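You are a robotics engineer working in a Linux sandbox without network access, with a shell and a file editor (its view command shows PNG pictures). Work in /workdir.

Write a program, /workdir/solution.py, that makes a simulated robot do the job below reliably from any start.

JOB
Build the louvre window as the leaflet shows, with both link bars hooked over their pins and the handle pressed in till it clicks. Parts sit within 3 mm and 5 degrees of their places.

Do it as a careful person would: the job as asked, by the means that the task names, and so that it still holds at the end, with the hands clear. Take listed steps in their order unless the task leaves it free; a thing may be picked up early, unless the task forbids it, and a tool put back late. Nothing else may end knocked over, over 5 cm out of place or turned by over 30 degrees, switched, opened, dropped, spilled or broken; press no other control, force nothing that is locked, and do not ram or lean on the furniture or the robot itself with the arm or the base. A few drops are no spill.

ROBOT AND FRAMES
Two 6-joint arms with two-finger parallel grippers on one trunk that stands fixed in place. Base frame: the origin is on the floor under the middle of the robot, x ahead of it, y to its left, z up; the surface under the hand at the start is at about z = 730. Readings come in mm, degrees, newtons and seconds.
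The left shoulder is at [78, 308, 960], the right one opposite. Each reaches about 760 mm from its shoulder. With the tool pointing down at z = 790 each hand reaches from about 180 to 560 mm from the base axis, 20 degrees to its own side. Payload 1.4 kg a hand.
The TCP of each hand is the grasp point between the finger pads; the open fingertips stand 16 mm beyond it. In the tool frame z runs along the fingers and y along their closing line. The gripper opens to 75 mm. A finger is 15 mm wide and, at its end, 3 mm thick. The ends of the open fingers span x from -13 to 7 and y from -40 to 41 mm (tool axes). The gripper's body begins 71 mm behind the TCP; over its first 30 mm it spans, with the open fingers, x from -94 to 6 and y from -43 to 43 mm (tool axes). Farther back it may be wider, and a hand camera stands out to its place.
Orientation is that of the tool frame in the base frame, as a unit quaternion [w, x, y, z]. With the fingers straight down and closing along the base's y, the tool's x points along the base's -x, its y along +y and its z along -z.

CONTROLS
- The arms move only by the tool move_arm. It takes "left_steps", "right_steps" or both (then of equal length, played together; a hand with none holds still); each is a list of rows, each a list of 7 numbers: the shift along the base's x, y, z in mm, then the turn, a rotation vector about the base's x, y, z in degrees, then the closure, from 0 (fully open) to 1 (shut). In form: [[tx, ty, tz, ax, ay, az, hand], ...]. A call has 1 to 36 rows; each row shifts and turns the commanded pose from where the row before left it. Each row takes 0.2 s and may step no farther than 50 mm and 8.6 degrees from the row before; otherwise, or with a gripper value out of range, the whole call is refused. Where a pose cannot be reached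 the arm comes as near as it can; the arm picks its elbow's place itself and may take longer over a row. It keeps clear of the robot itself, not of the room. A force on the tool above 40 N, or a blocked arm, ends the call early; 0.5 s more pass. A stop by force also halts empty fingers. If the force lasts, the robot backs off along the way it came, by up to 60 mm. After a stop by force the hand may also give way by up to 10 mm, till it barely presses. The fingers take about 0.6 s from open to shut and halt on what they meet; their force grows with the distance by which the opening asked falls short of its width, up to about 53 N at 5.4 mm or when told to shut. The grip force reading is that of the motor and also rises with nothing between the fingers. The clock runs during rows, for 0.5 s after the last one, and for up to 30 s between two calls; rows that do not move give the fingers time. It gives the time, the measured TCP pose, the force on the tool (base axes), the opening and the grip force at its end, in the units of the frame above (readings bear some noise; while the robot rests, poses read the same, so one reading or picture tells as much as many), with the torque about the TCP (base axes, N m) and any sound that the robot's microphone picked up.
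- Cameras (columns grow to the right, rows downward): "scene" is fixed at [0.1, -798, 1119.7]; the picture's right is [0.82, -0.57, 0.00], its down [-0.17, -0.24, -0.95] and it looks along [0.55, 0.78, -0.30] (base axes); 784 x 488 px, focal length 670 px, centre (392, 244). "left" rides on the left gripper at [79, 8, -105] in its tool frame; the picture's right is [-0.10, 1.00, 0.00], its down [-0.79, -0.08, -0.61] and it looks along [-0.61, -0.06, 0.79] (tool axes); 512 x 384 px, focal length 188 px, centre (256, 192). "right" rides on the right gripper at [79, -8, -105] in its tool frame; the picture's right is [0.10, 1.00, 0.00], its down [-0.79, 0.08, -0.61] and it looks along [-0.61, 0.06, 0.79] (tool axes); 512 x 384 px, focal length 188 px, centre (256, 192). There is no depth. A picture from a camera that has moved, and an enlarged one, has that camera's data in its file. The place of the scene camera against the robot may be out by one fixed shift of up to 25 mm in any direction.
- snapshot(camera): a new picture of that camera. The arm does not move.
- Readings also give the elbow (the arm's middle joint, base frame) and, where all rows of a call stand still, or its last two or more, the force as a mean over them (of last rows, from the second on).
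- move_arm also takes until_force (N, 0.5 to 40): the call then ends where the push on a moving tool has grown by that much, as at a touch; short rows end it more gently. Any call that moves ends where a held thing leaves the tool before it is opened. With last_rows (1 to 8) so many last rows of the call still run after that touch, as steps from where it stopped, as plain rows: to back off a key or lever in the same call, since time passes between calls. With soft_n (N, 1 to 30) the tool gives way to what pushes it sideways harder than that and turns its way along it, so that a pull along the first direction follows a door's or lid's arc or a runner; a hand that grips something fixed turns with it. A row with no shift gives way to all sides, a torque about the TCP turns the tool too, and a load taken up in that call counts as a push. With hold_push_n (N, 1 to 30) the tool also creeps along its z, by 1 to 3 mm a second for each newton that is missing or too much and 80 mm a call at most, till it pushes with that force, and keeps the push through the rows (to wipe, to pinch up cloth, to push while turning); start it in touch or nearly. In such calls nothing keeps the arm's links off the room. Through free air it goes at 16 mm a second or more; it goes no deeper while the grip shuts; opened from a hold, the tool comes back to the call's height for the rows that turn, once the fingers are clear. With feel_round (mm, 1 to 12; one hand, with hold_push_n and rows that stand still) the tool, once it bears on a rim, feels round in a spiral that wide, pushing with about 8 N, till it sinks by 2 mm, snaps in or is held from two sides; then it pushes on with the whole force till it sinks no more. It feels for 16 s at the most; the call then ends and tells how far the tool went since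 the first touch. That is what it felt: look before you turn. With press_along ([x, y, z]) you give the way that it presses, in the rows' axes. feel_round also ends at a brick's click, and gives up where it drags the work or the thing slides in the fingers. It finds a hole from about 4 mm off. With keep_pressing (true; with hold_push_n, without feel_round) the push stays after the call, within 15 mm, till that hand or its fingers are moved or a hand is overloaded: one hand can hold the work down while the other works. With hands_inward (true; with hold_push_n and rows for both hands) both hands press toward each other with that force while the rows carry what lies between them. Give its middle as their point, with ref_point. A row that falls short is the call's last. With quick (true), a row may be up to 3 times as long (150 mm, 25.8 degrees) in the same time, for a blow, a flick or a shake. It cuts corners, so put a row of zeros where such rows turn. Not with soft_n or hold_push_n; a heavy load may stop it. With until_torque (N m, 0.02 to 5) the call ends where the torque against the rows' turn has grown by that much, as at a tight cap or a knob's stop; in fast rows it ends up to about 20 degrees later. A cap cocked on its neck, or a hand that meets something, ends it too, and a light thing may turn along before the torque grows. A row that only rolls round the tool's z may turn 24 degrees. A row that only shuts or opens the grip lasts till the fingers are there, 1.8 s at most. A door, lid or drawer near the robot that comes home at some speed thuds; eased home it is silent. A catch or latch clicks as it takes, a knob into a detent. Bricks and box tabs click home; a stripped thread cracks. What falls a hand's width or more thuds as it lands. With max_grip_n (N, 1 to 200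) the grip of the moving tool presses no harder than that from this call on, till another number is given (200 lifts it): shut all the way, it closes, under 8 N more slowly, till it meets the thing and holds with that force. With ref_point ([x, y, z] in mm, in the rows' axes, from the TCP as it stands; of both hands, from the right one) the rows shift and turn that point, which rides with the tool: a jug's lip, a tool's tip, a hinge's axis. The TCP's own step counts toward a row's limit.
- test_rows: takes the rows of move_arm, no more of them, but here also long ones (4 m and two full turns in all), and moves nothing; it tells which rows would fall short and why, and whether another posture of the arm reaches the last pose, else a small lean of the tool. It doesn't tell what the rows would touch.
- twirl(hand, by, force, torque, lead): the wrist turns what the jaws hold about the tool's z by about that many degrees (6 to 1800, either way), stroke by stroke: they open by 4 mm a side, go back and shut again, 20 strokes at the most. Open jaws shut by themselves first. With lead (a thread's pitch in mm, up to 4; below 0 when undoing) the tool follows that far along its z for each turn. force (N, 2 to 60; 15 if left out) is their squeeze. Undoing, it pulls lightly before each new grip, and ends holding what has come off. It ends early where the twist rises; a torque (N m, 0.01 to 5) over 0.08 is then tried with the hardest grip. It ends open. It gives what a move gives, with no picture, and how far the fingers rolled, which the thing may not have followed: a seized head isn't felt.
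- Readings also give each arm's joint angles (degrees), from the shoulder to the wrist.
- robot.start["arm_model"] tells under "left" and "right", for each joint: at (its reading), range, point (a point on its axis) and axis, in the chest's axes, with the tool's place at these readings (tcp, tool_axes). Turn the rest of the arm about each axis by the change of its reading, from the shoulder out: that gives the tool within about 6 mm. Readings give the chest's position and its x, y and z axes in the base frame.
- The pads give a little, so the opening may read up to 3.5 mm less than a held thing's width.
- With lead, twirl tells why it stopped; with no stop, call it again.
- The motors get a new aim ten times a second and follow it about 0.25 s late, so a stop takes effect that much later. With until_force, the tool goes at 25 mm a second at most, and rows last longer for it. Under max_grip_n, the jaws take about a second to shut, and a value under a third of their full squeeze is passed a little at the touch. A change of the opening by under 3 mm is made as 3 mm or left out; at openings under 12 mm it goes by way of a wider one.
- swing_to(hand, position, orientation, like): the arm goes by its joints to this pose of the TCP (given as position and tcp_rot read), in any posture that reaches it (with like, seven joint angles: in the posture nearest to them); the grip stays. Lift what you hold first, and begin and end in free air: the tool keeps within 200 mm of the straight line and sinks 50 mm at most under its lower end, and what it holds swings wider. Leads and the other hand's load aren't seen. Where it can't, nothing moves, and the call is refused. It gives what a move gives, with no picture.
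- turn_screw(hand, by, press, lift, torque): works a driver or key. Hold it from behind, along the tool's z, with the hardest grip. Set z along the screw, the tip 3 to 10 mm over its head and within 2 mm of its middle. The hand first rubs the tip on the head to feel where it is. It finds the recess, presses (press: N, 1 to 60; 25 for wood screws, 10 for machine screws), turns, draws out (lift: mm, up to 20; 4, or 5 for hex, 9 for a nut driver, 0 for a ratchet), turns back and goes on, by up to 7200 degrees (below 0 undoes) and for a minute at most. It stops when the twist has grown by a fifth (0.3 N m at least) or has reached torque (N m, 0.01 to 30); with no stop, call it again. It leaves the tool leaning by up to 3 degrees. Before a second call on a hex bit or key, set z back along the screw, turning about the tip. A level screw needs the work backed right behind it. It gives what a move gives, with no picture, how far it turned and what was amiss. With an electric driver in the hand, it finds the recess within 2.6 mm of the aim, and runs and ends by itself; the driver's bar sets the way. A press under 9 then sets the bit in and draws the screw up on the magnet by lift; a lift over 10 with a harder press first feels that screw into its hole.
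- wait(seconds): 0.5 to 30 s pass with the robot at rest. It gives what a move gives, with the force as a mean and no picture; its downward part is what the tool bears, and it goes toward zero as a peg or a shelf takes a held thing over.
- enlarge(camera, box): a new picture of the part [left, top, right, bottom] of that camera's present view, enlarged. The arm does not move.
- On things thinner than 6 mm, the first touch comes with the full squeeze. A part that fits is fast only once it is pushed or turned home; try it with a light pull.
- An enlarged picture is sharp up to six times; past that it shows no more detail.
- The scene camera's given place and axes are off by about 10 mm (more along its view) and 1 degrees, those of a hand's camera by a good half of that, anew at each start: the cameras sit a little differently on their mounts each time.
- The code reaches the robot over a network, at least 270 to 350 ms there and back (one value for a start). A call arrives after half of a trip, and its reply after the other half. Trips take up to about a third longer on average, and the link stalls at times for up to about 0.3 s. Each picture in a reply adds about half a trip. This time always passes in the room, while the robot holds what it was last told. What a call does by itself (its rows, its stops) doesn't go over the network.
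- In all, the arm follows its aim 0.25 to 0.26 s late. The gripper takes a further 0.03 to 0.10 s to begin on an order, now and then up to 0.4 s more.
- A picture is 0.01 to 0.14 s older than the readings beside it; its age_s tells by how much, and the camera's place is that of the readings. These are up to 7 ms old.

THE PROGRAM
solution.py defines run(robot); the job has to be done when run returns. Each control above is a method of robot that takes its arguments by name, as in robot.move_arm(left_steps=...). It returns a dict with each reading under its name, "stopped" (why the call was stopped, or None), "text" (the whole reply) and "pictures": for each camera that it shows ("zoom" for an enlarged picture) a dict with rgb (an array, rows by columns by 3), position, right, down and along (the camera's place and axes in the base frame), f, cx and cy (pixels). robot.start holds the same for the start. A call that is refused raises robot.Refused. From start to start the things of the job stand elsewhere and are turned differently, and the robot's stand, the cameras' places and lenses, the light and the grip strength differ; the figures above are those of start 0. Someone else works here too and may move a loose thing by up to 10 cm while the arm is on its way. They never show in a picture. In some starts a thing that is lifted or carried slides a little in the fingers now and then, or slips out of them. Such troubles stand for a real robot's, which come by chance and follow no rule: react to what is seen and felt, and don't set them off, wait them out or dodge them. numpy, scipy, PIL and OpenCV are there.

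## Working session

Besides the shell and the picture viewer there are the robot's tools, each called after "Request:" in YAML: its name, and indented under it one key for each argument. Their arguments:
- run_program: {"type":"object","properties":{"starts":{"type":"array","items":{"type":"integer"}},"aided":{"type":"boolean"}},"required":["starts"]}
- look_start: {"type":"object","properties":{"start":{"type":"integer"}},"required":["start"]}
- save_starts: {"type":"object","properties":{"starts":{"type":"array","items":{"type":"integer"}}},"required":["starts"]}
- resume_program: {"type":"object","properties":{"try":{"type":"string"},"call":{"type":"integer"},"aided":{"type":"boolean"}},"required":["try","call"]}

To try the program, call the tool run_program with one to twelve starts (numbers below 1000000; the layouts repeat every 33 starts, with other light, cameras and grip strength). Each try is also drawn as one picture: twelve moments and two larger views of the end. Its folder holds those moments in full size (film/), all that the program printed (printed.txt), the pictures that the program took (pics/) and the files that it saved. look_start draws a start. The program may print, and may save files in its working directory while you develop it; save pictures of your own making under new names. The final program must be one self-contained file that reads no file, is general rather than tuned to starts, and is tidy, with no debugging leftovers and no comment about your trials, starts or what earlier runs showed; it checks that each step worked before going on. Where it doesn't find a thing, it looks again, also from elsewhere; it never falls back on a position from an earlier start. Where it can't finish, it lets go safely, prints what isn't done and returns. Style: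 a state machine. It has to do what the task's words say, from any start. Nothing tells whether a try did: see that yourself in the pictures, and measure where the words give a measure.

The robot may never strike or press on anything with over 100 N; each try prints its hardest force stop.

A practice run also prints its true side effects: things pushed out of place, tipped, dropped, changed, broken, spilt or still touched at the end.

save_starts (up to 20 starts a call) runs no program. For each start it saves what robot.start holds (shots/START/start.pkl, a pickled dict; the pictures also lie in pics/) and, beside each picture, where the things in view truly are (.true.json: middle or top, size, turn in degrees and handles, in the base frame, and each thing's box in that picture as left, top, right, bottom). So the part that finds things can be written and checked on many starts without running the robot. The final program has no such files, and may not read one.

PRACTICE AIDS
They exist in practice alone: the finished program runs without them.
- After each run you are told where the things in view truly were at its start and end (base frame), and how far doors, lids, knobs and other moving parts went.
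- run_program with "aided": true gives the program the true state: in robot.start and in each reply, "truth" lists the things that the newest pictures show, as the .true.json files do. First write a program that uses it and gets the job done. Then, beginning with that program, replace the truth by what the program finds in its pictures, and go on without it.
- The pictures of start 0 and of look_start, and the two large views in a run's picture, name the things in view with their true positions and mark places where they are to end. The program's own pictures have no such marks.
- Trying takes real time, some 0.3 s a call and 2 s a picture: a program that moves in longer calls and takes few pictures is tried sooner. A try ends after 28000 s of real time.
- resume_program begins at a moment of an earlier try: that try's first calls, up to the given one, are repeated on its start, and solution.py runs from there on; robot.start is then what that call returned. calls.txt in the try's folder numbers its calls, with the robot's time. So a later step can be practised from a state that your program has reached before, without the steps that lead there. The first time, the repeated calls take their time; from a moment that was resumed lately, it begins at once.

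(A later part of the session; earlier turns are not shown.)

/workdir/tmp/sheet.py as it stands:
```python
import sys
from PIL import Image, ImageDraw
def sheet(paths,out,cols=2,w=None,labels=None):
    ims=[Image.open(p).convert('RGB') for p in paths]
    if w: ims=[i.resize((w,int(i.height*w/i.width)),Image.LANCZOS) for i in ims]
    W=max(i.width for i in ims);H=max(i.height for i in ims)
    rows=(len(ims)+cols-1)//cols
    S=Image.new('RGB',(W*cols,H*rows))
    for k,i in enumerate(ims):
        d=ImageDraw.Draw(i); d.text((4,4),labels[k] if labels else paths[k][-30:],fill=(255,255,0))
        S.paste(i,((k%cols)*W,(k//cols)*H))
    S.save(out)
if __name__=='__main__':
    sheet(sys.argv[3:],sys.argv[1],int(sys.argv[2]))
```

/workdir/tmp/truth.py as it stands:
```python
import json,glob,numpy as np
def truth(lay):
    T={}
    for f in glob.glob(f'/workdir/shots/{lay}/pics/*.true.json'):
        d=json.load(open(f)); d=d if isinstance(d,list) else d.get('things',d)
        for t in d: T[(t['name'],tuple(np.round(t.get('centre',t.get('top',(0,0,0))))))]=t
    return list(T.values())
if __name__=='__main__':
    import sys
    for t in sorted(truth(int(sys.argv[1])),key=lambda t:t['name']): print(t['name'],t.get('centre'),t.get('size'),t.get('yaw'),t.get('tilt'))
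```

```bash
cd /workdir; ls runs/029_start60/fit | grep -E "^(143|146|149|154|144)" ; python tmp/sheet.py tmp/s1.png 2 runs/029_start60/fit/143_0.jpg runs/029_start60/fit/146_0.jpg runs/029_start60/fit/149_0.jpg runs/029_start60/fit/144_0.jpg; python tmp/truth.py 27 | head -40
```

```text
143.pkl
143_0.jpg
144_0.jpg
144_1.jpg
144_2.jpg
146.pkl
146_0.jpg
149.pkl
149_0.jpg
154.pkl
154_0.jpg
blue mailer left inner wall [307.0, -395.0, 731.0] None None None
blue mailer left outer wall [307.0, -456.0, 731.0] None None None
blue mailer left wall top [307.0, -426.0, 731.0] None None None
glass slat [412.0, 450.0, 786.0] [211.0, 5.0, 100.0] 0.0 0
glass slat [412.0, 395.0, 786.0] [211.0, 5.0, 100.0] 0.0 0
glass slat [412.0, 340.0, 786.0] [211.0, 5.0, 100.0] 0.0 0
link bar [412.0, -198.0, 748.0] [4.0, 216.0, 24.0] -90.0 8
link bar [412.0, -237.0, 748.0] [4.0, 216.0, 24.0] -90.0 0
louvre frame [398.0, 164.0, 761.0] [300.0, 306.0, 62.0] 93.0 0
louvre handle [504.0, -107.0, 776.0] [18.0, 18.0, 79.0] 90.0 0
slat clip [629.0, -172.0, 738.0] [33.0, 16.0, 90.0] -136.0 90
slat clip [472.0, -184.0, 773.0] [33.0, 16.0, 90.0] -74.0 33
slat clip [232.0, -198.0, 738.0] [33.0, 16.0, 90.0] 96.0 90
slat clip [493.0, -335.0, 738.0] [33.0, 16.0, 90.0] -25.0 90
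slat clip [304.0, -311.0, 738.0] [33.0, 16.0, 90.0] -86.0 90
slat clip [245.0, -86.0, 738.0] [33.0, 16.0, 90.0] 154.0 90
```

View /workdir/tmp/s1.png

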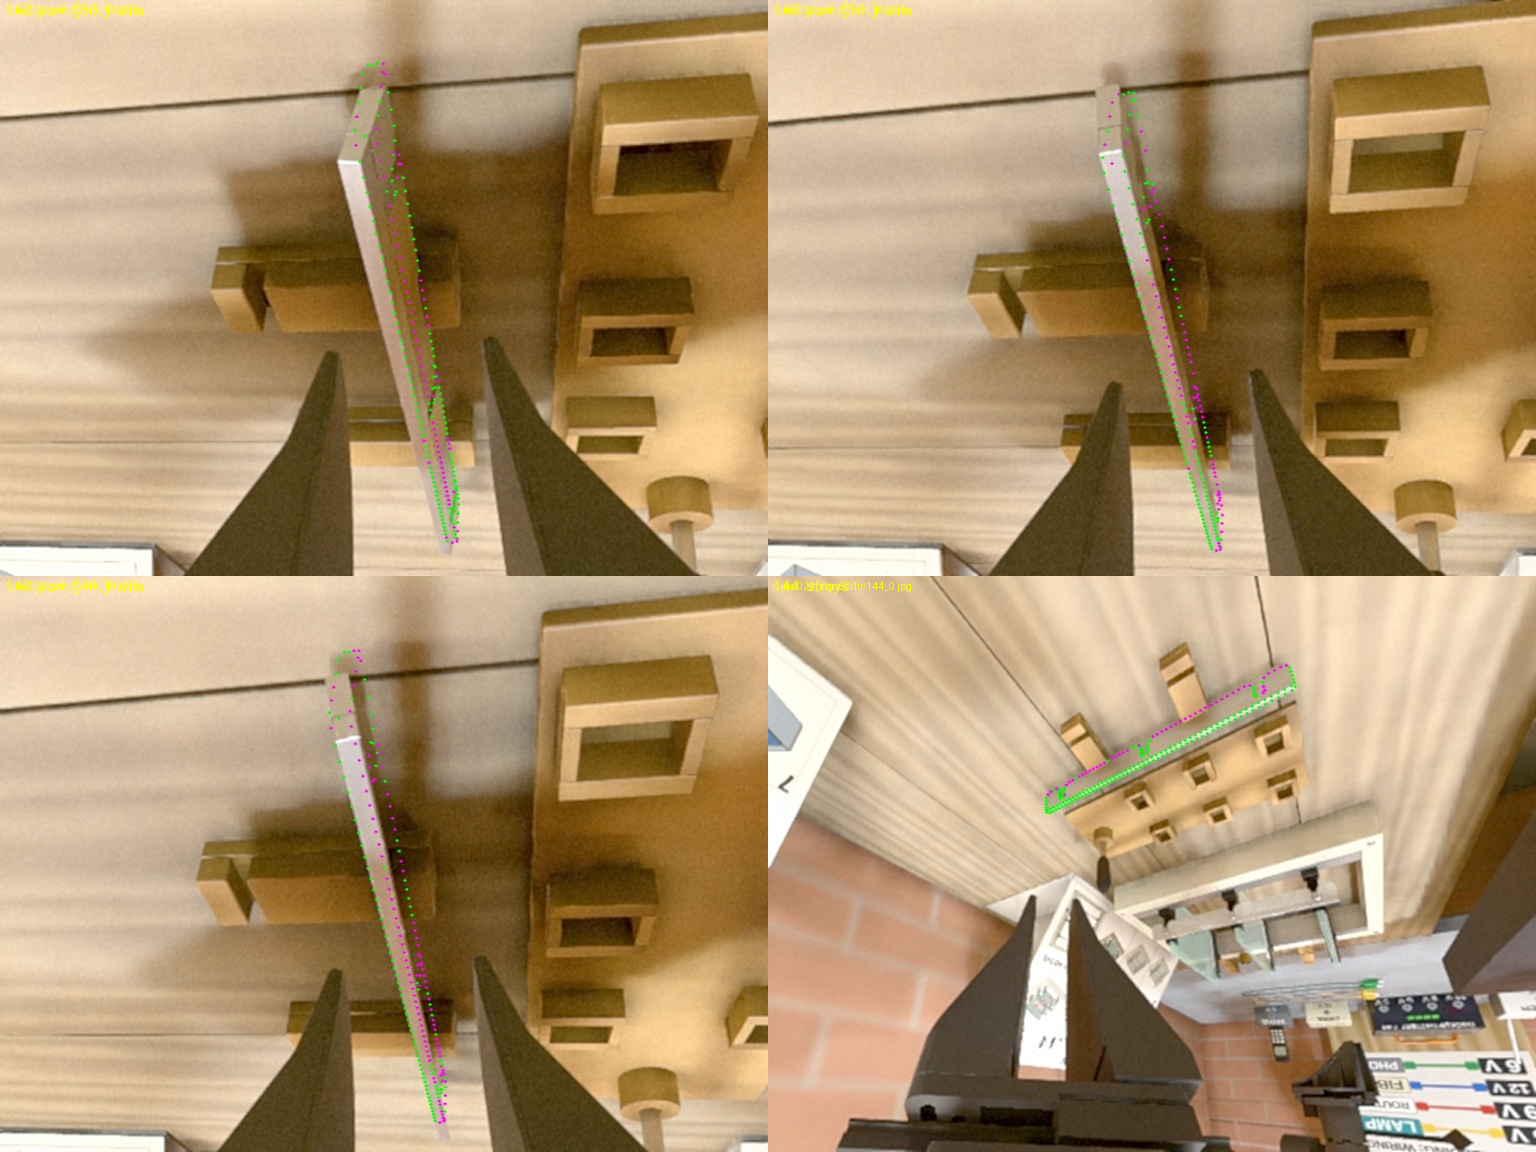

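```bash
cd /workdir; sed -n 490,575p runs/029_start92/out.txt | cut -c1-200
```

```text
[1576] STATE choosing call 318 step 6
[1579] picks [('left', array([512., 240., 789.]), 140, 0), ('left', array([513., 294., 788.]), 140, 0), ('left', array([514., 350., 788.]), 140, 0), ('right', array([512., 240., 789.]), 263, 0)]
[1579] STATE picking call 318 step 6
[1591]    move left 16 to [470.9 349.4 844.7] err [ 1.  -2.2  0.4] dq [ 0.3  0.1 -0.1 -0.  -0.1  0.1] F [1.3 1.1 3.3] w 29.1 
[1593] FIT 102 part [84.] 0.84 246 [-1.3  0.9 -1.1  0.1  0.1 -0.1] | err [0.9 0.5 0.7]
[1597]    move left 7 to [493.8 350.3 829.7] err [-1.  -0.1 -1.1] dq [ 0.1 -0.   0.1  0.2  0.2 -0.1] F [-1.3  0.1  1.4] w 29.1 
[1598]    move left 4 to [511.1 350.4 819.7] err [-2.5 -1.4 -2.4] dq [ 0.2  0.1  0.5 -0.3  0.1 -0.1] F [-1.3 -0.9  1.7] w 29.1 
[1600] closed left short 1.0 width 4.7 5 [-1.7 -1.3 -1.7 -0.1  0.  -0.1]
[1604]    move left 6 to [509.4 349.  867.9] err [-0.2  0.1 -0.2] dq [-0.   0.1  0.5 -1.   0.   0.2] F [ 0.8  0.1 -5.1] w 4.7 
[1604] STATE routing call 324 step 6
[1604] routing left 133.57708331362193
[1604] STATE lining_up call 324 step 6
[1617]    move right 20 to [ 415.8   51.9 1012.8] err [-0.1 -1.1 -1.2] dq [-0.1  0.1 -0.1  0.5  0.1 -0.3] F [-0.8 -1.8  0.1] w 55.9 
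[1617]    move left 21 to [564.5  36.7 928.3] err [ 2.9  0.6 -1.9] dq [-0.1  1.3 -2.   1.1  0.1 -0.3] F [ 4.   0.  -1.8] w 4.7 
[1621] FIT 103 frame left 0.76 1075 [ 0.8 -0.5 -3.   0.6  0.5  0.2] 
[1629] FIT 104 frame right 0.56 1416 [ 0.5 -2.4 -0.5 -0.3 -0.1  0.1] 
[1630] match [312, 324]
[1631] FIT 105 frame right 0.32 857 [ 17.4 -25.9   1.3  -1.6   3.2   5.9] 
[1637] FIT 106 part [73.] 0.73 645 [-0.3  1.5 -0.9 -0.3  0.  -0. ] | in frame [ -1.9  91.5 160.1] true [ -3.2  90.9 160. ] tilt 1 yaw 1.0
[1639] FIT 107 gauge 0.72 641 [-0.8  1.7 -0.1 -0.1 -0.2  0.1] | in frame [ -2.1  91.  160.8] true [ -3.2  90.9 160. ] tilt 1 yaw 1.0
[1645]    move left 6 to [564.3  35.5 915.5] err [-0.6  0.3 -1.4] dq [-0.   0.2 -0.1  0.3  0.  -0. ] F [ 5.1 -0.4 -2.8] w 4.7 
[1650]    move left 6 to [564.3  35.5 915.5] err [-1.   0.5 -1.2] dq [ 0.  -0.2  0.4 -0.1  0.3  0.4] F [ 1.4  0.3 -3.3] w 4.7 
[1653]    move left 6 to [564.3  35.5 915.5] err [-0.4  0.1 -0.6] dq [-0.  -0.3  0.8 -0.5 -0.1 -0.4] F [ 3.8 -0.8 -2. ] w 4.7 
[1656] FIT 108 frame left 0.77 943 [-0.6 -2.4 -1.2 -0.2  0.  -0.3] 
[1663] FIT 109 frame right 0.59 1421 [-1.1 -0.5  1.4 -0.9 -0.6 -0.2] 
[1664] match [302, 298]
[1665] FIT 110 frame right 0.22 655 [-28.4   0.7  -7.7  -2.4   0.7  -0.4] 
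[1672] FIT 111 part [75.] 0.75 666 [ 0.3 -0.4 -0.1  0.2  0.3 -0.1] | in frame [  2.7  86.9 148.6] true [  2.   86.1 148. ] tilt 0 yaw 0.0
[1674] FIT 112 gauge 0.74 650 [ 0.4 -0.4  0.1  0.2  0.4 -0.1] | in frame [  2.7  87.  148.8] true [  2.   86.1 148. ] tilt 0 yaw 0.0
[1674] change [ 2.8 -0.5 -0.7  2.8 -1.8 -0.6] now [ 2.8  0.2 89.6  2.8 -2.1 90. ]
[1674] STATE inserting call 336 step 6
[1684]    move left 6 to [564.9  38.3 916.1] err [-0.8 -1.6  1.4] dq [ 0.2  0.5 -1.3  1.3  0.2  0.2] F [-3.   0.7 -1.7] w 4.7 
[1688]    move left 6 to [564.9  38.3 916.1] err [-0.  -0.2 -2.2] dq [ 0.   0.4 -0.4  0.3  0.  -0.1] F [ 4.2 -1.  -0.7] w 4.7 
[1692]    move left 6 to [564.9  38.3 916.1] err [-1.2  0.6 -3.6] dq [-0.1 -0.1  1.  -0.6 -0.3 -0. ] F [-2.1  0.3 -2.6] w 4.7 
[1696]    move left 6 to [564.9  38.3 916.1] err [ 1.2  0.2 -1.1] dq [-0.   0.2 -0.3 -0.1  0.1  0.3] F [-0.2  0.1 -1.7] w 4.7 
[1700]    move left 5 to [565.   38.1 899.1] err [1.1 1.  3.4] dq [-0.1 -0.4  0.1 -0.1  0.1  0. ] F [ 1.2 -0.3 -2.1] w 4.7 
[1700] peck 0 0 [-0.9  1.5 77.3 -0.9  2.  77.4] [ 1.2 -0.3 -2.1]
[1708]    move left 10 to [565.5  37.4 825.1] err [-1.4  0.2  3.9] dq [ 0.  -1.1  1.4 -0.7  0.1 -0.1] F [ 0.8  0.6 -0.1] w 4.7 
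[1712]    move left 5 to [548.9  52.3 783. ] err [ 13.8 -13.7  38.8] dq [ 0.  -2.8 -0.8 -2.3 -4.1 -0.6] F [-3.2  0.1  3.7] w 4.7 
[1715] pressed 7 0 [-0.4 -1.5  0.1 -0.4 -2.8 -0.6] [-2.8  0.2 -2.4]
[1720]    move left 3 to [563.5  68.4 840.6] err [-0.7 -1.3  5.1] dq [ 0.1 -0.6  0.2  0.1 -0.5 -0.1] F [ 2.9  0.3 -1.1] w 14.8 
[1720] STATE checking call 346 step 6
[1723] FIT 113 frame left 0.76 1578 [ 1.4  1.2 -0.9 -0.4  0.   0.1] 
[1730] FIT 114 frame right 0.60 937 [ 1.   1.1  3.1 -0.8 -0.3  0.1] 
[1731] match [303, 303]
[1732] FIT 115 frame right 0.27 484 [ 22.5 -32.4   3.4  -0.8   4.    7.3] 
[1737] FIT 116 part [81.] 0.81 518 [-0.6 -5.5 -0.4 -0.1 -0.3 -0.2] | in frame [ 5.5 87.5 58.6] true [-2. 87. 59.] tilt 0 yaw 0.0
[1739] FIT 117 gauge 0.82 533 [-0.6 -5.5 -0.   0.1 -0.3 -0.1] | in frame [ 5.5 87.5 58.9] true [-2. 87. 59.] tilt 0 yaw 0.0
[1739] seated a slat 0.82 [ 5.5 -0.5 -0.1]
[1739] SETBACK the slat does not sit in its place
[1739] STATE recovering call 350 step 6
[1744]    move left 5 to [562.8  67.1 885.7] err [-0.8  1.7  2.6] dq [-0.2 -0.7  0.8 -0.2 -0.  -0.1] F [ 0.6  0.2 -1.5] w 14.8 
[1744] STATE choosing call 351 step 6
[1744] picks [('left', array([563.,  29., 793.]), 297, 0), ('right', array([563.,  29., 793.]), 177, 0)]
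[1744] STATE picking call 351 step 6
[1752]    move left 19 to [303.9 385.3 942. ] err [-0.3  0.3  3.6] dq [ 0.1 -0.3 -0.6  0.7  0.1 -0.4] F [3.8 2.2 2. ] w 14.8 
[1752]    move right 17 to [560.3 -49.3 850. ] err [-3.6 -0.3 -4.7] dq [-0.   0.1  0.9 -0.3 -0.3 -0.1] F [1.2 0.7 0.3] w 28.9 
[1755] FIT 118 part [60.] 0.60 127 [ 4.6 -0.4 -0.5 -0.  -0.2 -1.5] | err [ 5.  -8.5  3.5]
[1755] SETBACK the slat is not where it was
[1755] STATE recovering call 353 step 6
[1758]    move right 3 to [556.7 -49.6 865.3] err [1.7 0.7 2.1] dq [ 0.  -0.4  0.4 -0.9  0.1  0.3] F [-0.5  1.1 -1.9] w 28.9 
[1758] STATE choosing call 354 step 6
[1759] picks [('left', array([563.,  29., 793.]), 304, 340), ('right', array([563.,  29., 793.]), 193, 340)]
[1759] STATE searching call 354 step 6
[1763]    move left 2 to [303.9 385.3 942. ] err [-0.4 -0.4  0.7] dq [-0.1  0.1 -0.3  0.4 -0.2  0. ] F [-0.2 -0.4  0.1] w 14.8 
[1763]    move right 6 to [ 494.3 -180.8  948.3] err [-0.1  2.   1.5] dq [ 0.1 -0.1 -0.1 -0.1 -0.3  0.3] F [4.4 0.3 0.9] w 28.9 
[1770]    move left 1 to [303.9 385.3 942. ] err [ 0.5 -0.7  1.3] dq [ 0.1 -0.1 -0.2  0.2 -0.1  0. ] F [2.  1.2 1.1] w 14.8 
[1770]    move right 16 to [397.3  49.7 945.5] err [ 2.1  0.5 -0.7] dq [-0.2  0.4 -0.7  0.2 -0.2 -0.6] F [ 0.6  0.9 -0.2] w 28.9 
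[1779]    move left 1 to [303.9 385.3 942. ] err [ 0.4 -0.7  1.3] dq [ 0.1 -0.1 -0.2  0.2 -0.1  0. ] F [1.  0.2 0.6] w 14.8 
[1779]    move right 23 to [343.6  49.8 922.1] err [-1.1  0.5  0.9] dq [ 0.2  0.  -0.2  0.5  0.1  0.5] F [-1.4 -1.4 -1.1] w 28.9 
[1784] standing green [(array([516.5, 241.4, 737.8,  -0. ,   0. ,   0. ]), 0.59), (array([514.4, 228.8, 736.3,   0. ,   0. ,   3.6]), 0.17)]
[1788] stray [517.  243.1 785.9] 0.59 0.68 633 [-0.  0.  1.]
[1788] stray [498.6 225.3 788.5] 0.17 0.31 413 [0. 0. 1.]
[1788] FIT 119 strays
[1802] stray [565.2  51.  791.2] 0.56 0.55 768 [ 0. -0.  1.]
[1802] FIT 120 strays
[1802] STATE choosing call 360 step 6
[1803] picks [('left', array([565.,  51., 791.]), 307, 121), ('right', array([565.,  51., 791.]), 206, 121)]
[1803] STATE searching call 360 step 6
[1824]    move left 1 to [303.9 385.3 942. ] err [ 0.5 -0.6  0.1] dq [ 0.1 -0.2  0.1 -0.2 -0.1  0. ] F [-1.6 -0.4  0.2] w 14.8 
[1824]    move right 4 to [418.6  43.3 888.5] err [-1.8 -1.3 -1. ] dq [ 0.  -0.1  0.3  0.3 -0.1  0.1] F [-2.2 -2.8 -0.4] w 28.9 
[1834]    move left 1 to [303.9 385.3 942. ] err [-0.4 -0.8  0. ] dq [ 0.1  0.   0.   0.1 -0.1  0. ] F [-1.9 -0.5 -0.6] w 14.8 
[1834]    move right 20 to [ 490.5 -150.8  847.5] err [ 3.2 -0.3 -1.6] dq [ 0.   0.3 -0.5 -0.6  0.3  0.4] F [ 1.9 -1.5  0.3] w 28.9 
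[1840]    move left 1 to [303.9 385.3 942. ] err [-0.3 -0.7  0.1] dq [ 0.1  0.  -0.   0.1 -0.1  0. ] F [-1.7 -1.1 -0.9] w 14.8 
[1840]    move right 9 to [547.  -22.2 990.4] err [-0.8  1.7  2.5] dq [ 0.3 -0.3 -0.1  0.1  0.4  0.5] F [-2.  -0.1 -1.2] w 28.9 
[1845] standing green [(array([515.6, 239.5, 737.3,   0. ,   0. ,   0.2]), 0.33)]
```

```bash
cd /workdir; ls runs/029_start92/fit | grep -E "^(117|114)" ; python tmp/sheet.py tmp/s1.png 2 runs/029_start92/fit/117_0.jpg runs/029_start92/fit/117_1.jpg runs/029_start92/fit/114_0.jpg runs/029_start92/fit/120_0.jpg
```

```text
114.pkl
114_0.jpg
117.pkl
117_0.jpg
117_1.jpg
117_w.pkl
```

View /workdir/tmp/s1.png

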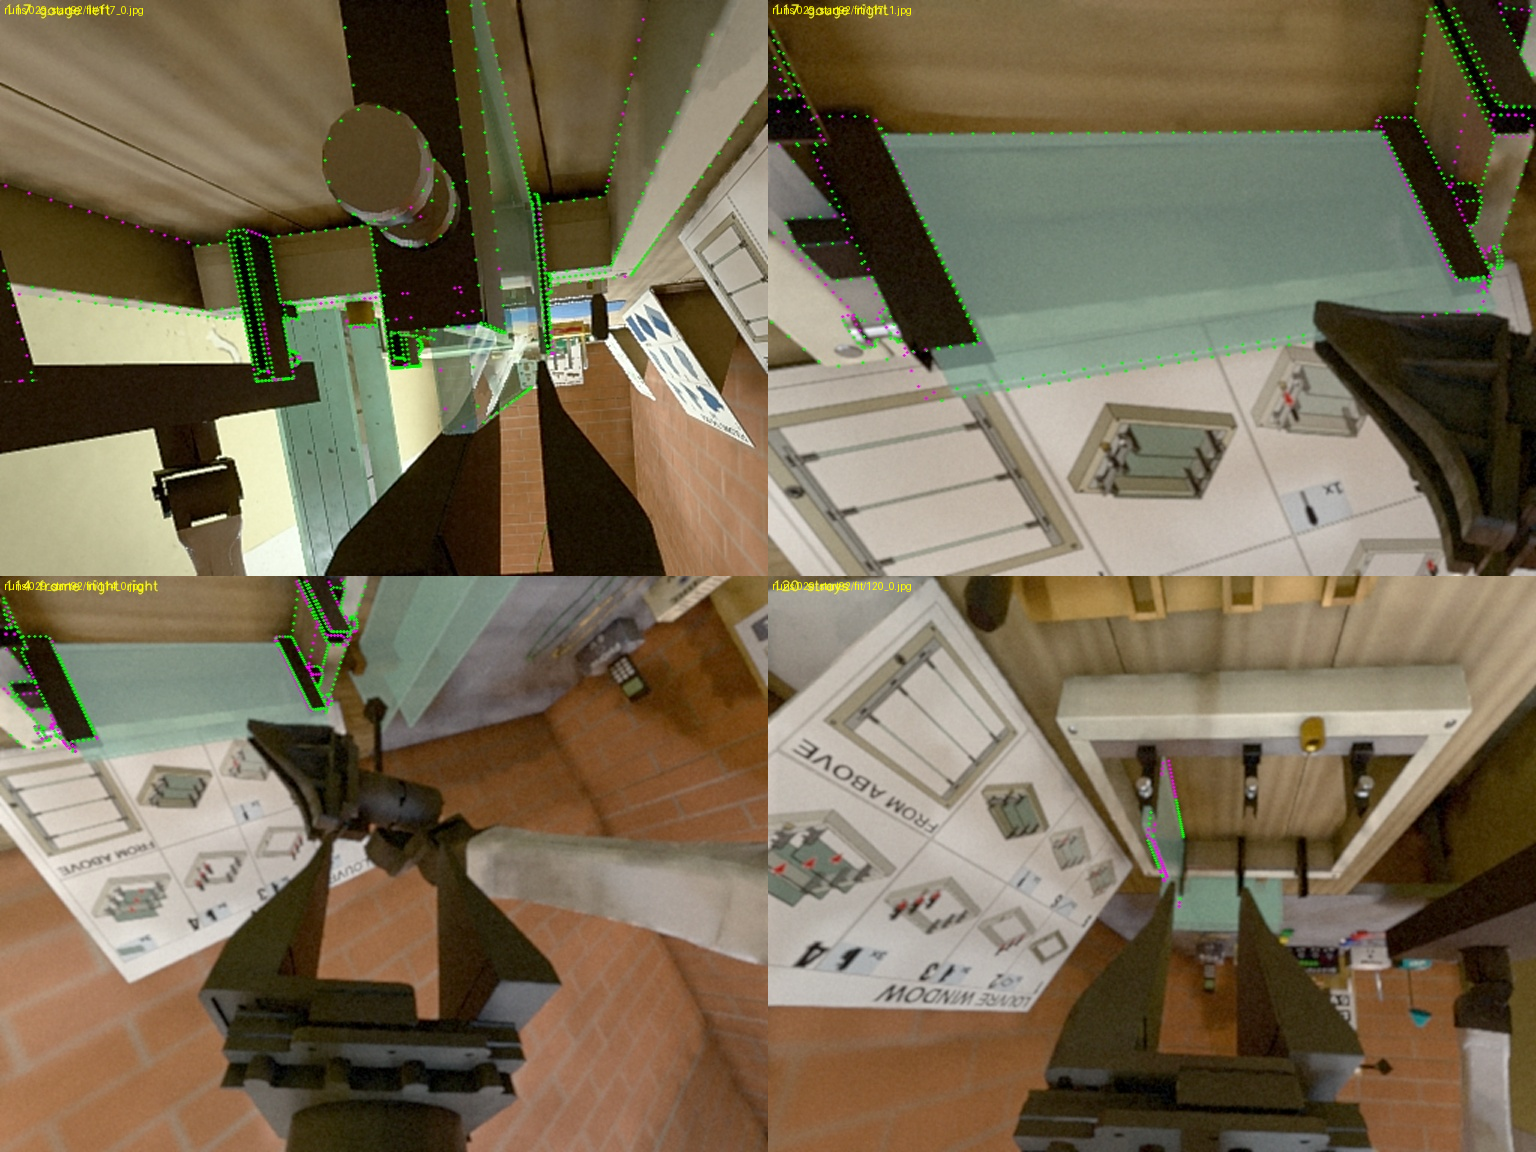

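```bash
cd /workdir; sed -n 375,560p runs/029_start65/out.txt | cut -c1-175 | grep -v "move left 1 to\|move left 2 to\|FIT .* strays\|standing"
```

```text
[1249]    move right 6 to [ 516.4 -129.2  894.4] err [-2.4  2.3 -1.6] dq [ 0.5  0.2 -0.1  0.5  0.2  0.2] F [-2.9 -2.   0.1] w 0.0 
[1255] stray [ 650.7 -260.5  741.5] 0.78 0.71 800 [0.3 1.  0. ]
[1255] STATE choosing call 251 step 5
[1256] picks []
[1260] drags [('right', array([ 651., -261.,  741.]), 712, array([  0., -25.,  -0.]))]
[1260] STATE dragging call 251 step 5
[1271]    move right 14 to [ 650.3 -267.7  793. ] err [1.4 0.6 0.6] dq [-0.  -0.1  0.2 -0.5 -0.2 -0.1] F [-3.4 -0.8 -0.2] w 0.0 
[1274]    move right 7 to [ 650.3 -267.7  764. ] err [-0.1  0.1 -1.5] dq [ 0.   0.2  0.  -0.1 -0.1 -0. ] F [5.5 1.7 0. ] w 0.0 
[1277]    move right 3 to [ 650.3 -267.7  758. ] err [ 1.1 -0.2  3.3] dq [-0.  -0.4  0.1 -0.1  0.  -0.1] F [-2.7 -0.3  1.5] w 0.0 
[1281]    move right 6 to [ 633.7 -290.2  733.2] err [15.   1.8 21.3] dq [ 0.2 -1.5 -0.8 -1.5  1.  -0.4] F [5.4 0.7 1.2] w 0.0 
[1285]    move right 4 to [ 648.7 -288.1  785.6] err [-0.9  0.3  0.9] dq [ 0.   0.  -0.3  0.7 -0.1  0. ] F [-1.7  0.  -1.8] w 0.0 
[1285] STATE choosing call 257 step 5
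[1286] picks []
[1291] drags [('right', array([ 651., -286.,  741.]), 707, array([  7.4, -90.8, -50. ]))]
[1291] STATE searching call 257 step 5
[1298]    move right 10 to [ 589.7 -425.2  927.2] err [0.2 0.5 2.1] dq [ 0.2 -0.2 -0.2  0.1  0.4  0.6] F [ 3.4 -0.8 -1.6] w 0.0 
[1305]    move right 17 to [ 520.  -216.5  929. ] err [ 0.6 -0.9 -1.7] dq [-0.1  0.1  0.3 -0.5  0.  -0.1] F [5.7 2.1 1.1] w 0.0 
[1309]    move right 5 to [ 508.2 -314.1  916.8] err [ 2.  -0.5  2. ] dq [ 0.   0.1 -0.6  0.2  0.2 -0. ] F [ 5.9  0.  -0.2] w 0.0 
[1315] stray [ 642.  -272.1  746.8] 0.85 0.49 502 [ 0.6 -0.8  0. ]
[1316] STATE choosing call 263 step 5
[1317] picks []
[1325] drags [('right', array([ 642., -272.,  747.]), 977, array([17.6, -6.1, 25. ]))]
[1325] STATE searching call 263 step 5
[1339]    move right 13 to [ 613.4 -304.1  928.5] err [ 0.1  0.7 -1.6] dq [ 0.1  0.4 -0.5  0.4  0.2 -0.1] F [-5.8  1.8 -1.1] w 0.0 
[1345]    move right 7 to [ 663.6 -424.2  857.8] err [-1.1  0.4 -2.2] dq [ 0.1 -0.9  2.1 -1.4  0.5  0.2] F [-9.4  4.   0.1] w 0.0 
[1349]    move right 5 to [ 567.7 -346.2  899.2] err [ 0.4 -0.5  3.3] dq [-0.  -0.3 -0.2  0.2  0.   0. ] F [ 6.7 -3.2 -0.8] w 0.0 
[1356] stray [ 642.  -269.3  743.6] 0.91 0.79 1116 [0.3 0.9 0. ]
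[1356] STATE choosing call 269 step 5
[1357] picks []
[1361] drags [('right', array([ 642., -269.,  744.]), 984, array([25., 25.,  0.]))]
[1361] STATE dragging call 269 step 5
[1376]    move right 31 to [ 627.1 -270.2  805.1] err [ 1.  -0.6  2.1] dq [-0.2  0.5 -1.7  1.6 -0.3  0.2] F [-4.5 -0.9  0.6] w 0.0 
[1378]    move right 7 to [ 627.1 -270.2  776.1] err [-0.6  1.4  0.1] dq [ 0.1  0.2 -0.6  0.9 -0.2 -0.2] F [-0.5 -0.1  1.5] w 0.0 
[1379]    move right 3 to [ 627.1 -270.2  770.1] err [2.4 1.2 2.6] dq [ 0.   0.2 -1.   0.6 -0.2  0. ] F [-0.5  0.1  0.6] w 0.0 
[1383]    move right 7 to [ 634.  -245.4  746.6] err [10.3 -7.6 17.4] dq [-0.5 -1.4 -0.4 -0.5  1.7 -0.4] F [-4.  -2.5  4.6] w 0.0 
[1386]    move right 4 to [ 645.3 -254.4  796.6] err [ 0.5 -0.6  2.3] dq [-0.1  0.4 -1.3  1.3 -0.1 -0.2] F [-2.  -0.6 -1.5] w 0.0 
[1386] STATE choosing call 275 step 5
[1387] picks []
[1390] drags [('right', array([ 667., -244.,  744.]), 981, array([  3.7, -31.8,  25. ]))]
[1390] STATE searching call 275 step 5
[1395]    move right 10 to [ 622.5 -130.8  898.2] err [ 0.6 -3.  -9.8] dq [-0.3  0.7  0.7 -0.8 -0.1 -0.4] F [4.3 1.2 0.9] w 0.0 
[1401]    move right 15 to [ 598.7 -379.6  874.3] err [ -6.3   0.7 -12.7] dq [-0.   0.4  1.9 -0.5  0.3  0.4] F [-0.3  0.  -0.4] w 0.0 
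[1408]    move right 14 to [ 537.4 -300.2  921.2] err [ 4.2 -2.2  9.8] dq [ 0.1  0.8 -3.5  2.8  1.  -0.4] F [ 5.2 -0.4  0.6] w 0.0 
[1412] stray [ 668.4 -259.1  739.3] 0.84 0.64 796 [ 0.1  1.  -0. ]
[1412] STATE choosing call 281 step 5
[1412] picks []
[1415] drags [('right', array([ 668., -259.,  739.]), 723, array([  0., -50.,  -0.]))]
[1415] STATE searching call 281 step 5
[1424]    move right 17 to [ 413.6 -217.6  910.4] err [-0.8 -0.8 -3. ] dq [ 0.1  0.3  0.7 -0.6  0.6  0. ] F [-0.8 -0.4  1.1] w 0.0 
[1427]    move right 7 to [ 223.9 -263.5  913.4] err [-0.3  2.7  4.6] dq [ 1.  -0.4 -0.6  1.1  0.3  0.8] F [1.4 0.8 0.9] w 0.0 
[1433]    move right 11 to [ 411.3 -441.3  983.8] err [ 2.4 -3.  -2. ] dq [-0.2  0.3  0.2 -0.9  0.3 -0.2] F [ 0.3  1.2 -0.3] w 0.0 
[1436] STATE choosing call 287 step 5
[1437] picks []
[1440] drags [('right', array([ 668., -259.,  739.]), 687, array([ -17.5, -108.4,  -75. ]))]
[1440] STATE dragging call 287 step 5
[1449]    move right 20 to [ 650.  -291.3  795.9] err [ 2.1 -1.  -2.4] dq [ 0.   0.7 -0.9 -0.   0.4 -0.2] F [ 5.4 -0.4 -0.4] w 0.0 
[1452]    move right 7 to [ 650.  -291.3  766.9] err [-2.3  2.4 -3.6] dq [ 0.1  0.5 -0.2  0.3 -0.5 -0.2] F [ 5.8 -0.7  1.9] w 0.0 
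[1455]    move right 6 to [ 650.  -291.3  766.9] err [-1.  -0.9 -3.2] dq [-0.   0.7 -0.9  0.8  0.4 -0.2] F [ 3.3 -0.1  0.4] w 0.0 
[1456]    move right 2 to [ 650.  -291.3  760.9] err [-0.6  1.   2.1] dq [-0.1 -0.6  1.1 -0.8 -0.8 -0. ] F [ 4.6 -0.5  1. ] w 0.0 
[1463]    move right 20 to [ 606.8 -395.1  729.7] err [20.3 23.2 24.2] dq [ 1.8 -1.6 -0.9 -1.4 -3.3 -0. ] F [4.3 3.5 0.8] w 0.0 
[1467]    move right 4 to [ 627.9 -368.9  785.2] err [-0.4 -1.3  4.9] dq [ 0.  -0.8 -0.1  0.9  0.5 -0. ] F [ 1.4 -0.9 -2.3] w 0.0 
[1467] STATE choosing call 294 step 5
[1467] picks [('right', array([ 668., -409.,  739.]), 241, 580)]
[1467] STATE searching call 294 step 5
[1471]    move right 9 to [ 608.2 -277.9  877.1] err [ 2.1 -2.4  2.9] dq [-0.2  0.5 -1.5  1.   0.2 -0.5] F [-5.9 -1.9 -1. ] w 0.0 
[1476]    move right 13 to [ 613.6 -476.3  926. ] err [ 1.7 -1.9  1.4] dq [ 0.   1.  -2.4  1.7  0.4 -0.2] F [ 3.3 -2.5  0.6] w 0.0 
[1483]    move right 21 to [ 515.3 -426.2  909.4] err [-2.7 -0.  -1.7] dq [-0.1 -0.7  1.5 -1.1  0.2  0.2] F [-0.1 -0.6 -0.6] w 0.0 
[1488] stray [ 642.7 -262.2  747.3] 1.02 0.81 1239 [-1.  0. -0.]
[1488] STATE choosing call 300 step 5
[1488] picks []
[1490] drags [('right', array([ 643., -262.,  747.]), 544, array([  2.8, -79.9, -75. ]))]
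[1490] STATE dragging call 300 step 5
[1498]    move right 10 to [ 640.7 -286.7  813.9] err [-4.4  1.9 -8.2] dq [ 0.3  0.   1.6 -0.6  0.3  0.1] F [-5.4 -0.5 -1.4] w 0.0 
[1501]    move right 6 to [ 640.7 -286.7  784.9] err [ 0.7  1.6 -1.9] dq [ 0.  -0.2  0.9 -1.1 -0.4  0.3] F [ 2.8 -0.7  2.9] w 0.0 
[1503]    move right 3 to [ 640.7 -286.7  778.9] err [0.3 1.4 3.9] dq [ 0.  -1.   1.3 -0.8 -0.3  0.3] F [1.2 0.5 1.4] w 0.0 
[1509]    move right 18 to [ 625.7 -364.1  756.6] err [-2.3  1.4  1.3] dq [ 0.2 -0.2  0.1  0.7  0.3 -0.1] F [-4.7  0.3  1. ] w 0.0 
[1512]    move right 4 to [ 623.7 -363.4  790.3] err [0.1 0.8 1.3] dq [ 0.1  0.4 -1.1  1.2  0.1  0.2] F [-1.   0.7 -1.2] w 0.0 
[1512] STATE choosing call 306 step 5
[1513] picks [('right', array([ 668., -362.,  747.]), 198, 340)]
[1513] STATE searching call 306 step 5
[1517]    move right 13 to [ 561.8 -401.   944.9] err [-0.4  0.7  2.3] dq [ 0.1 -0.3  0.1  0.1 -0.   0.1] F [ 5.7 -1.2  1.8] w 0.0 
[1523]    move right 16 to [ 605.1 -202.3  911.2] err [ 0.2  0.2 -1.9] dq [ 0.1  1.2 -1.8  1.4  0.3  0.2] F [4.3 1.3 1.8] w 0.0 
[1527]    move right 10 to [ 520.6 -276.1  904.3] err [-1.   1.5  2.2] dq [ 0.4 -0.1 -0.3  0.7  0.5  0.1] F [4.2 1.9 0.4] w 0.0 
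[1531] stray [ 642.9 -265.4  747.9] 0.91 0.62 883 [-1.  0. -0.]
[1531] STATE choosing call 312 step 5
[1532] picks [('right', array([ 643., -265.,  748.]), 302, 33)]
[1533] drags [('right', array([ 643., -265.,  748.]), 519, array([-0.6, -4.2, 25. ]))]
[1533] STATE searching call 312 step 5
[1539]    move right 9 to [ 621.4 -225.9  915.2] err [-0.9 -1.5 -0.8] dq [-0.2 -0.1  0.2 -0.  -0.3 -0.4] F [-5.5  0.4 -0.8] w 0.0 
[1543]    move right 8 to [ 618.4 -367.6  865. ] err [-2.5 -3.  -1.3] dq [-0.3 -0.2  0.3  0.5  0.6 -0.1] F [-7.1  3.9  0.2] w 0.0 
[1547]    move right 6 to [ 670.1 -321.9  936.1] err [2.7 1.2 8.3] dq [ 0.2  0.2 -1.9  0.9  0.   0.2] F [ 7.9 -0.3  0.5] w 0.0 
[1552] stray [ 639.8 -264.1  747.6] 0.96 0.66 1008 [-1. -0.  0.]
[1552] STATE choosing call 318 step 5
[1553] picks [('right', array([ 640., -264.,  748.]), 281, 17)]
[1553] STATE picking call 318 step 5
[1559]    move right 8 to [ 616.4 -209.4  801.8] err [ 0.4  1.5 -1.2] dq [ 0.2  0.8 -1.2  0.8  0.2  0.4] F [2.9 0.9 0.1] w 35.8 
[1562] FIT 83 part [83.] 0.83 179 [ 3.2 -0.7  3.   1.1  0.6  0.6] | err [3.9 3.2 4.5]
[1565]    move right 7 to [ 626.9 -223.   781.6] err [-1.2  1.1 -9.2] dq [ 0.2  1.3 -0.6 -0.1  0.2  0.1] F [0.6 0.9 1.4] w 35.8 
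[1568]    move right 6 to [ 626.9 -223.   781.6] err [0.9 0.4 1.3] dq [ 0.   0.5 -1.2  0.9  0.1  0.3] F [-6.  -0.3  0.8] w 35.8 
[1569]    move right 4 to [ 632.1 -231.3  764.2] err [-5.  -2.1 -2. ] dq [-0.1 -0.8  1.9 -0.3  0.  -0.1] F [-4.1 -0.8  0.6] w 35.8 
[1571] closed right short -1.3 width 11.2 12.0 [-2.8 -1.9 -3.1 -0.2  0.7 -0. ]
[1575]    move right 4 to [ 629.3 -233.2  791.1] err [-0.6  0.1  1.7] dq [-0.1 -0.3  0.1  0.2 -0.4 -0. ] F [ 3.1  1.4 -2. ] w 11.2 
[1575] STATE routing call 325 step 5
[1575] routing right inf
[1575] STATE passing call 325 step 5
[1590]    move right 21 to [410.2  38.4 876. ] err [-0.6 -2.9 -0.5] dq [-0.4 -0.3 -0.2  1.4 -0.5  0.1] F [ 4.4  1.5 -1.6] w 10.9 
[1595]    move left 11 to [443.8 119.6 918.4] err [-0.1  2.  -2.5] dq [-0.2  0.6 -0.4  0.7  0.1 -0.7] F [-2.5  0.2  0.1] w 61.1 
[1598] FIT 84 part [30.] 0.30 115 [-1.1  0.9 -6.9  1.   1.3  0.5] | err [-9.7 -8.3 18. ]
[1604]    move left 7 to [438.   93.6 903.6] err [2.5 4.8 0.3] dq [-0.6 -0.1 -0.3  0.4  0.6 -0. ] F [ 3.8  2.1 -0.5] w 61.1 
[1607]    move left 6 to [438.   93.6 903.6] err [-0.5  1.7  0.7] dq [-0.2  0.1 -0.4  1.   0.3  0.1] F [ 0.   3.4 -0.7] w 61.1 
[1611]    move left 4 to [435.7  76.4 893.6] err [3.9 4.2 1.1] dq [-0.6 -0.2 -0.2 -0.1  0.5  0.4] F [ 3.   4.  -0.2] w 61.1 
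[1613] closed left short 4.6 width 0.0 32.5 [-1.1 -5.   2.3 -0.3 -0.2 -0.3]
[1619]    move left 4 to [439.1 109.6 928.1] err [-2.3 -5.4 -0.8] dq [ 0.7  0.3  0.1 -0.2 -0.6 -0.1] F [-4.7 -2.  -0.7] w 60.8 
[1619] SETBACK the fingers did not close on the part as they should
[1619] STATE recovering call 334 step 5
[1619] STATE routing call 334 step 5
[1619] routing right inf
[1619] STATE passing call 334 step 5
[1628]    move right 9 to [434.  -32.7 859.8] err [-3.  -1.9 -1.8] dq [-0.1 -0.3  0.5  0.3 -0.2  0.2] F [-0.8 -0.1  0. ] w 10.9 
[1631]    move left 5 to [434.7  57.4 903.2] err [-0.1 -4.6  3. ] dq [ 0.5 -0.1 -0.3 -0.3 -0.3  0.5] F [ 3.4  0.7 -1.1] w 60.8 
[1634] FIT 85 part [31.] 0.38 82 [ 9.1  3.3 -1.8  1.9  0.   3. ] | err [-6.1 -6.6 20.1]
[1640]    move left 7 to [430.5  32.3 885.8] err [-3.9 -2.3  3.6] dq [ 0.2 -0.2  0.   0.6 -1.   0.1] F [-3.6  0.7  1.6] w 60.5 
[1644]    move left 6 to [430.5  32.3 885.8] err [-1.6 -2.1  2.7] dq [ 0.1 -0.3  0.4 -0.7 -0.9  0.4] F [0.3 0.9 1.3] w 60.5 
[1647]    move left 6 to [430.5  32.3 885.8] err [ 0.2 -0.7  1.9] dq [ 0.  -0.2  0.  -0.2 -0.2  0.2] F [-0.6  0.3  3.7] w 60.5 
[1650]    move left 6 to [430.5  32.3 885.8] err [-0.1  0.6 -0.1] dq [-0.2  0.2 -0.2  0.3 -0.3  0.2] F [-1.5  1.7  3.1] w 60.5 
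[1653]    move left 4 to [429.1  15.7 874.7] err [-0.7 -3.   6.6] dq [ 0.2 -0.3 -0.6  0.5 -1.  -0.1] F [-1.5 -0.4  4.3] w 60.5 
[1655] closed left short 1.1 width 0.0 32.5 [ 0.2  0.4 -6.4  0.9 -0.2  0.1]
[1660]    move left 4 to [425.6  48.2 901.5] err [ 1.1  1.  -5.1] dq [ 0.1  0.5 -0.2  0.1  0.9 -1. ] F [-1.4 -0.2 -1.6] w 60.8 
[1660] SETBACK the fingers did not close on the part as they should
[1660] STATE giving_up call 345 step 5
[1669]    move left 12 to [296.4 384.  942.7] err [ 2.8 -2.4 -3.2] dq [ 1.2  0.4  0.3 -0.9  0.9  0.6] F [3.6 1.5 0.6] w 60.8 
[1683]    HEARD 347 stopped in row 31 (right hand): the arm was blocked; the commanded pose is now the measured one
[1683] CUT stopped in row 31 (right hand): the arm was blocked; the commanded pose is now the measured one []
[1683]    move right 31 to [ 315.  -341.4  803.7] err [128.5  55.5  12.4] dq [  2.8  -4.5  -5.4 -19.6 -13.5   1.3] F [1.5 0.5 0.8] w 10.9 STOPPED
[1697]    move right 24 to [434.6 -90.2 800.8] err [-13.6  -8.3  -9.2] dq [ 1.8 -0.7  6.6 -7.9  3.8 -0.3] F [0.8 0.1 1.4] w 10.9 
[1700]    move right 3 to [434.6 -90.2 800.8] err [-7.4  3.  -0.4] dq [ 1.2 -0.8  1.8 -1.4  0.5 -0.2] F [-2.1 -2.9  0.8] w 10.9 
[1704]    move right 7 to [434.6 -90.2 755.8] err [19.  20.3 29. ] dq [ 0.9 -2.5 -0.2 -4.8  0.9 -0.1] F [-2.8 -1.4  6.7] w 10.9 
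[1708]    move right 4 to [414.9 -87.9 807.7] err [0.4 3.  4.7] dq [ 0.5 -0.7  0.4 -0.7  0.4 -0.3] F [ 3.8  2.1 -2.9] w 26.9 
[1708] STATE parking call 352 step 5
[1712]    move right 14 to [ 306.5 -384.6  944.6] err [0.4 4.5 2.6] dq [ 1.1 -0.7  0.1  0.2  0.3  0.7] F [-0.6  0.4 -1.7] w 26.9 
Not done: a clip in the jamb with the bush
Not done: a slat
Not done: a slat
Not done: a slat
Not done: a link bar
Not done: a link bar
Not done: the handle
```

```bash
cd /workdir; ls runs/029_start65/fit | tail -42 | tr '\n' ' '; python tmp/truth.py 32; python tmp/sheet.py tmp/s1.png 3 runs/029_start65/fit/{75_0,76_1,79_0,81_0,82_0,83_0,84_0,85_0}.jpg 2>&1 | tail -1
```

```text
070.pkl 070_0.jpg 070_1.jpg 070_w.pkl 071.pkl 071_0.jpg 072.pkl 072_0.jpg 073.pkl 073_0.jpg 073_1.jpg 074.pkl 074_0.jpg 074_1.jpg 074_w.pkl 075_0.jpg 075_1.jpg 075_2.jpg 076_0.jpg 076_1.jpg 076_2.jpg 077_0.jpg 077_1.jpg 077_2.jpg 078_0.jpg 078_1.jpg 078_2.jpg 080_0.jpg 080_1.jpg 080_2.jpg 081_0.jpg 081_1.jpg 081_2.jpg 082_0.jpg 082_1.jpg 082_2.jpg 083.pkl 083_0.jpg 084.pkl 084_0.jpg 085.pkl 085_0.jpg blue mailer left front ear [325.0, -663.0, 731.0] None None None
blue mailer left inner wall [407.0, -595.0, 731.0] None None None
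glass slat [512.0, 250.0, 786.0] [211.0, 5.0, 100.0] 0.0 0
glass slat [512.0, 195.0, 786.0] [211.0, 5.0, 100.0] 0.0 0
glass slat [512.0, 140.0, 786.0] [211.0, 5.0, 100.0] 0.0 0
green plug [330.0, 579.0, 738.0] [16.0, 16.0, 50.0] 0.0 90
link bar [512.0, -397.0, 748.0] [4.0, 216.0, 24.0] -90.0 0
link bar [512.0, -437.0, 748.0] [4.0, 216.0, 24.0] -90.0 0
louvre frame [479.0, -64.0, 761.0] [300.0, 306.0, 62.0] -88.0 0
louvre handle [604.0, -307.0, 776.0] [18.0, 18.0, 79.0] 90.0 0
slat clip [487.0, -295.0, 781.0] [33.0, 16.0, 90.0] 142.0 0
slat clip [554.0, -518.0, 738.0] [33.0, 16.0, 90.0] 34.0 90
slat clip [645.0, -275.0, 741.0] [33.0, 16.0, 90.0] 161.0 90
slat clip [522.0, -294.0, 752.0] [33.0, 16.0, 90.0] -87.0 90
slat clip [342.0, -320.0, 738.0] [33.0, 16.0, 90.0] -141.0 90
slat clip [641.0, -364.0, 741.0] [33.0, 16.0, 90.0] 88.0 90
FileNotFoundError: [Errno 2] No such file or directory: 'runs/029_start65/fit/75_0.jpg'
```

```bash
cd /workdir; python tmp/sheet.py tmp/s1.png 3 runs/029_start65/fit/{075_0,076_1,077_0,078_0,080_0,082_0,083_0,084_0,085_0}.jpg 2>&1 | tail -1
```

```text
(no output)
```

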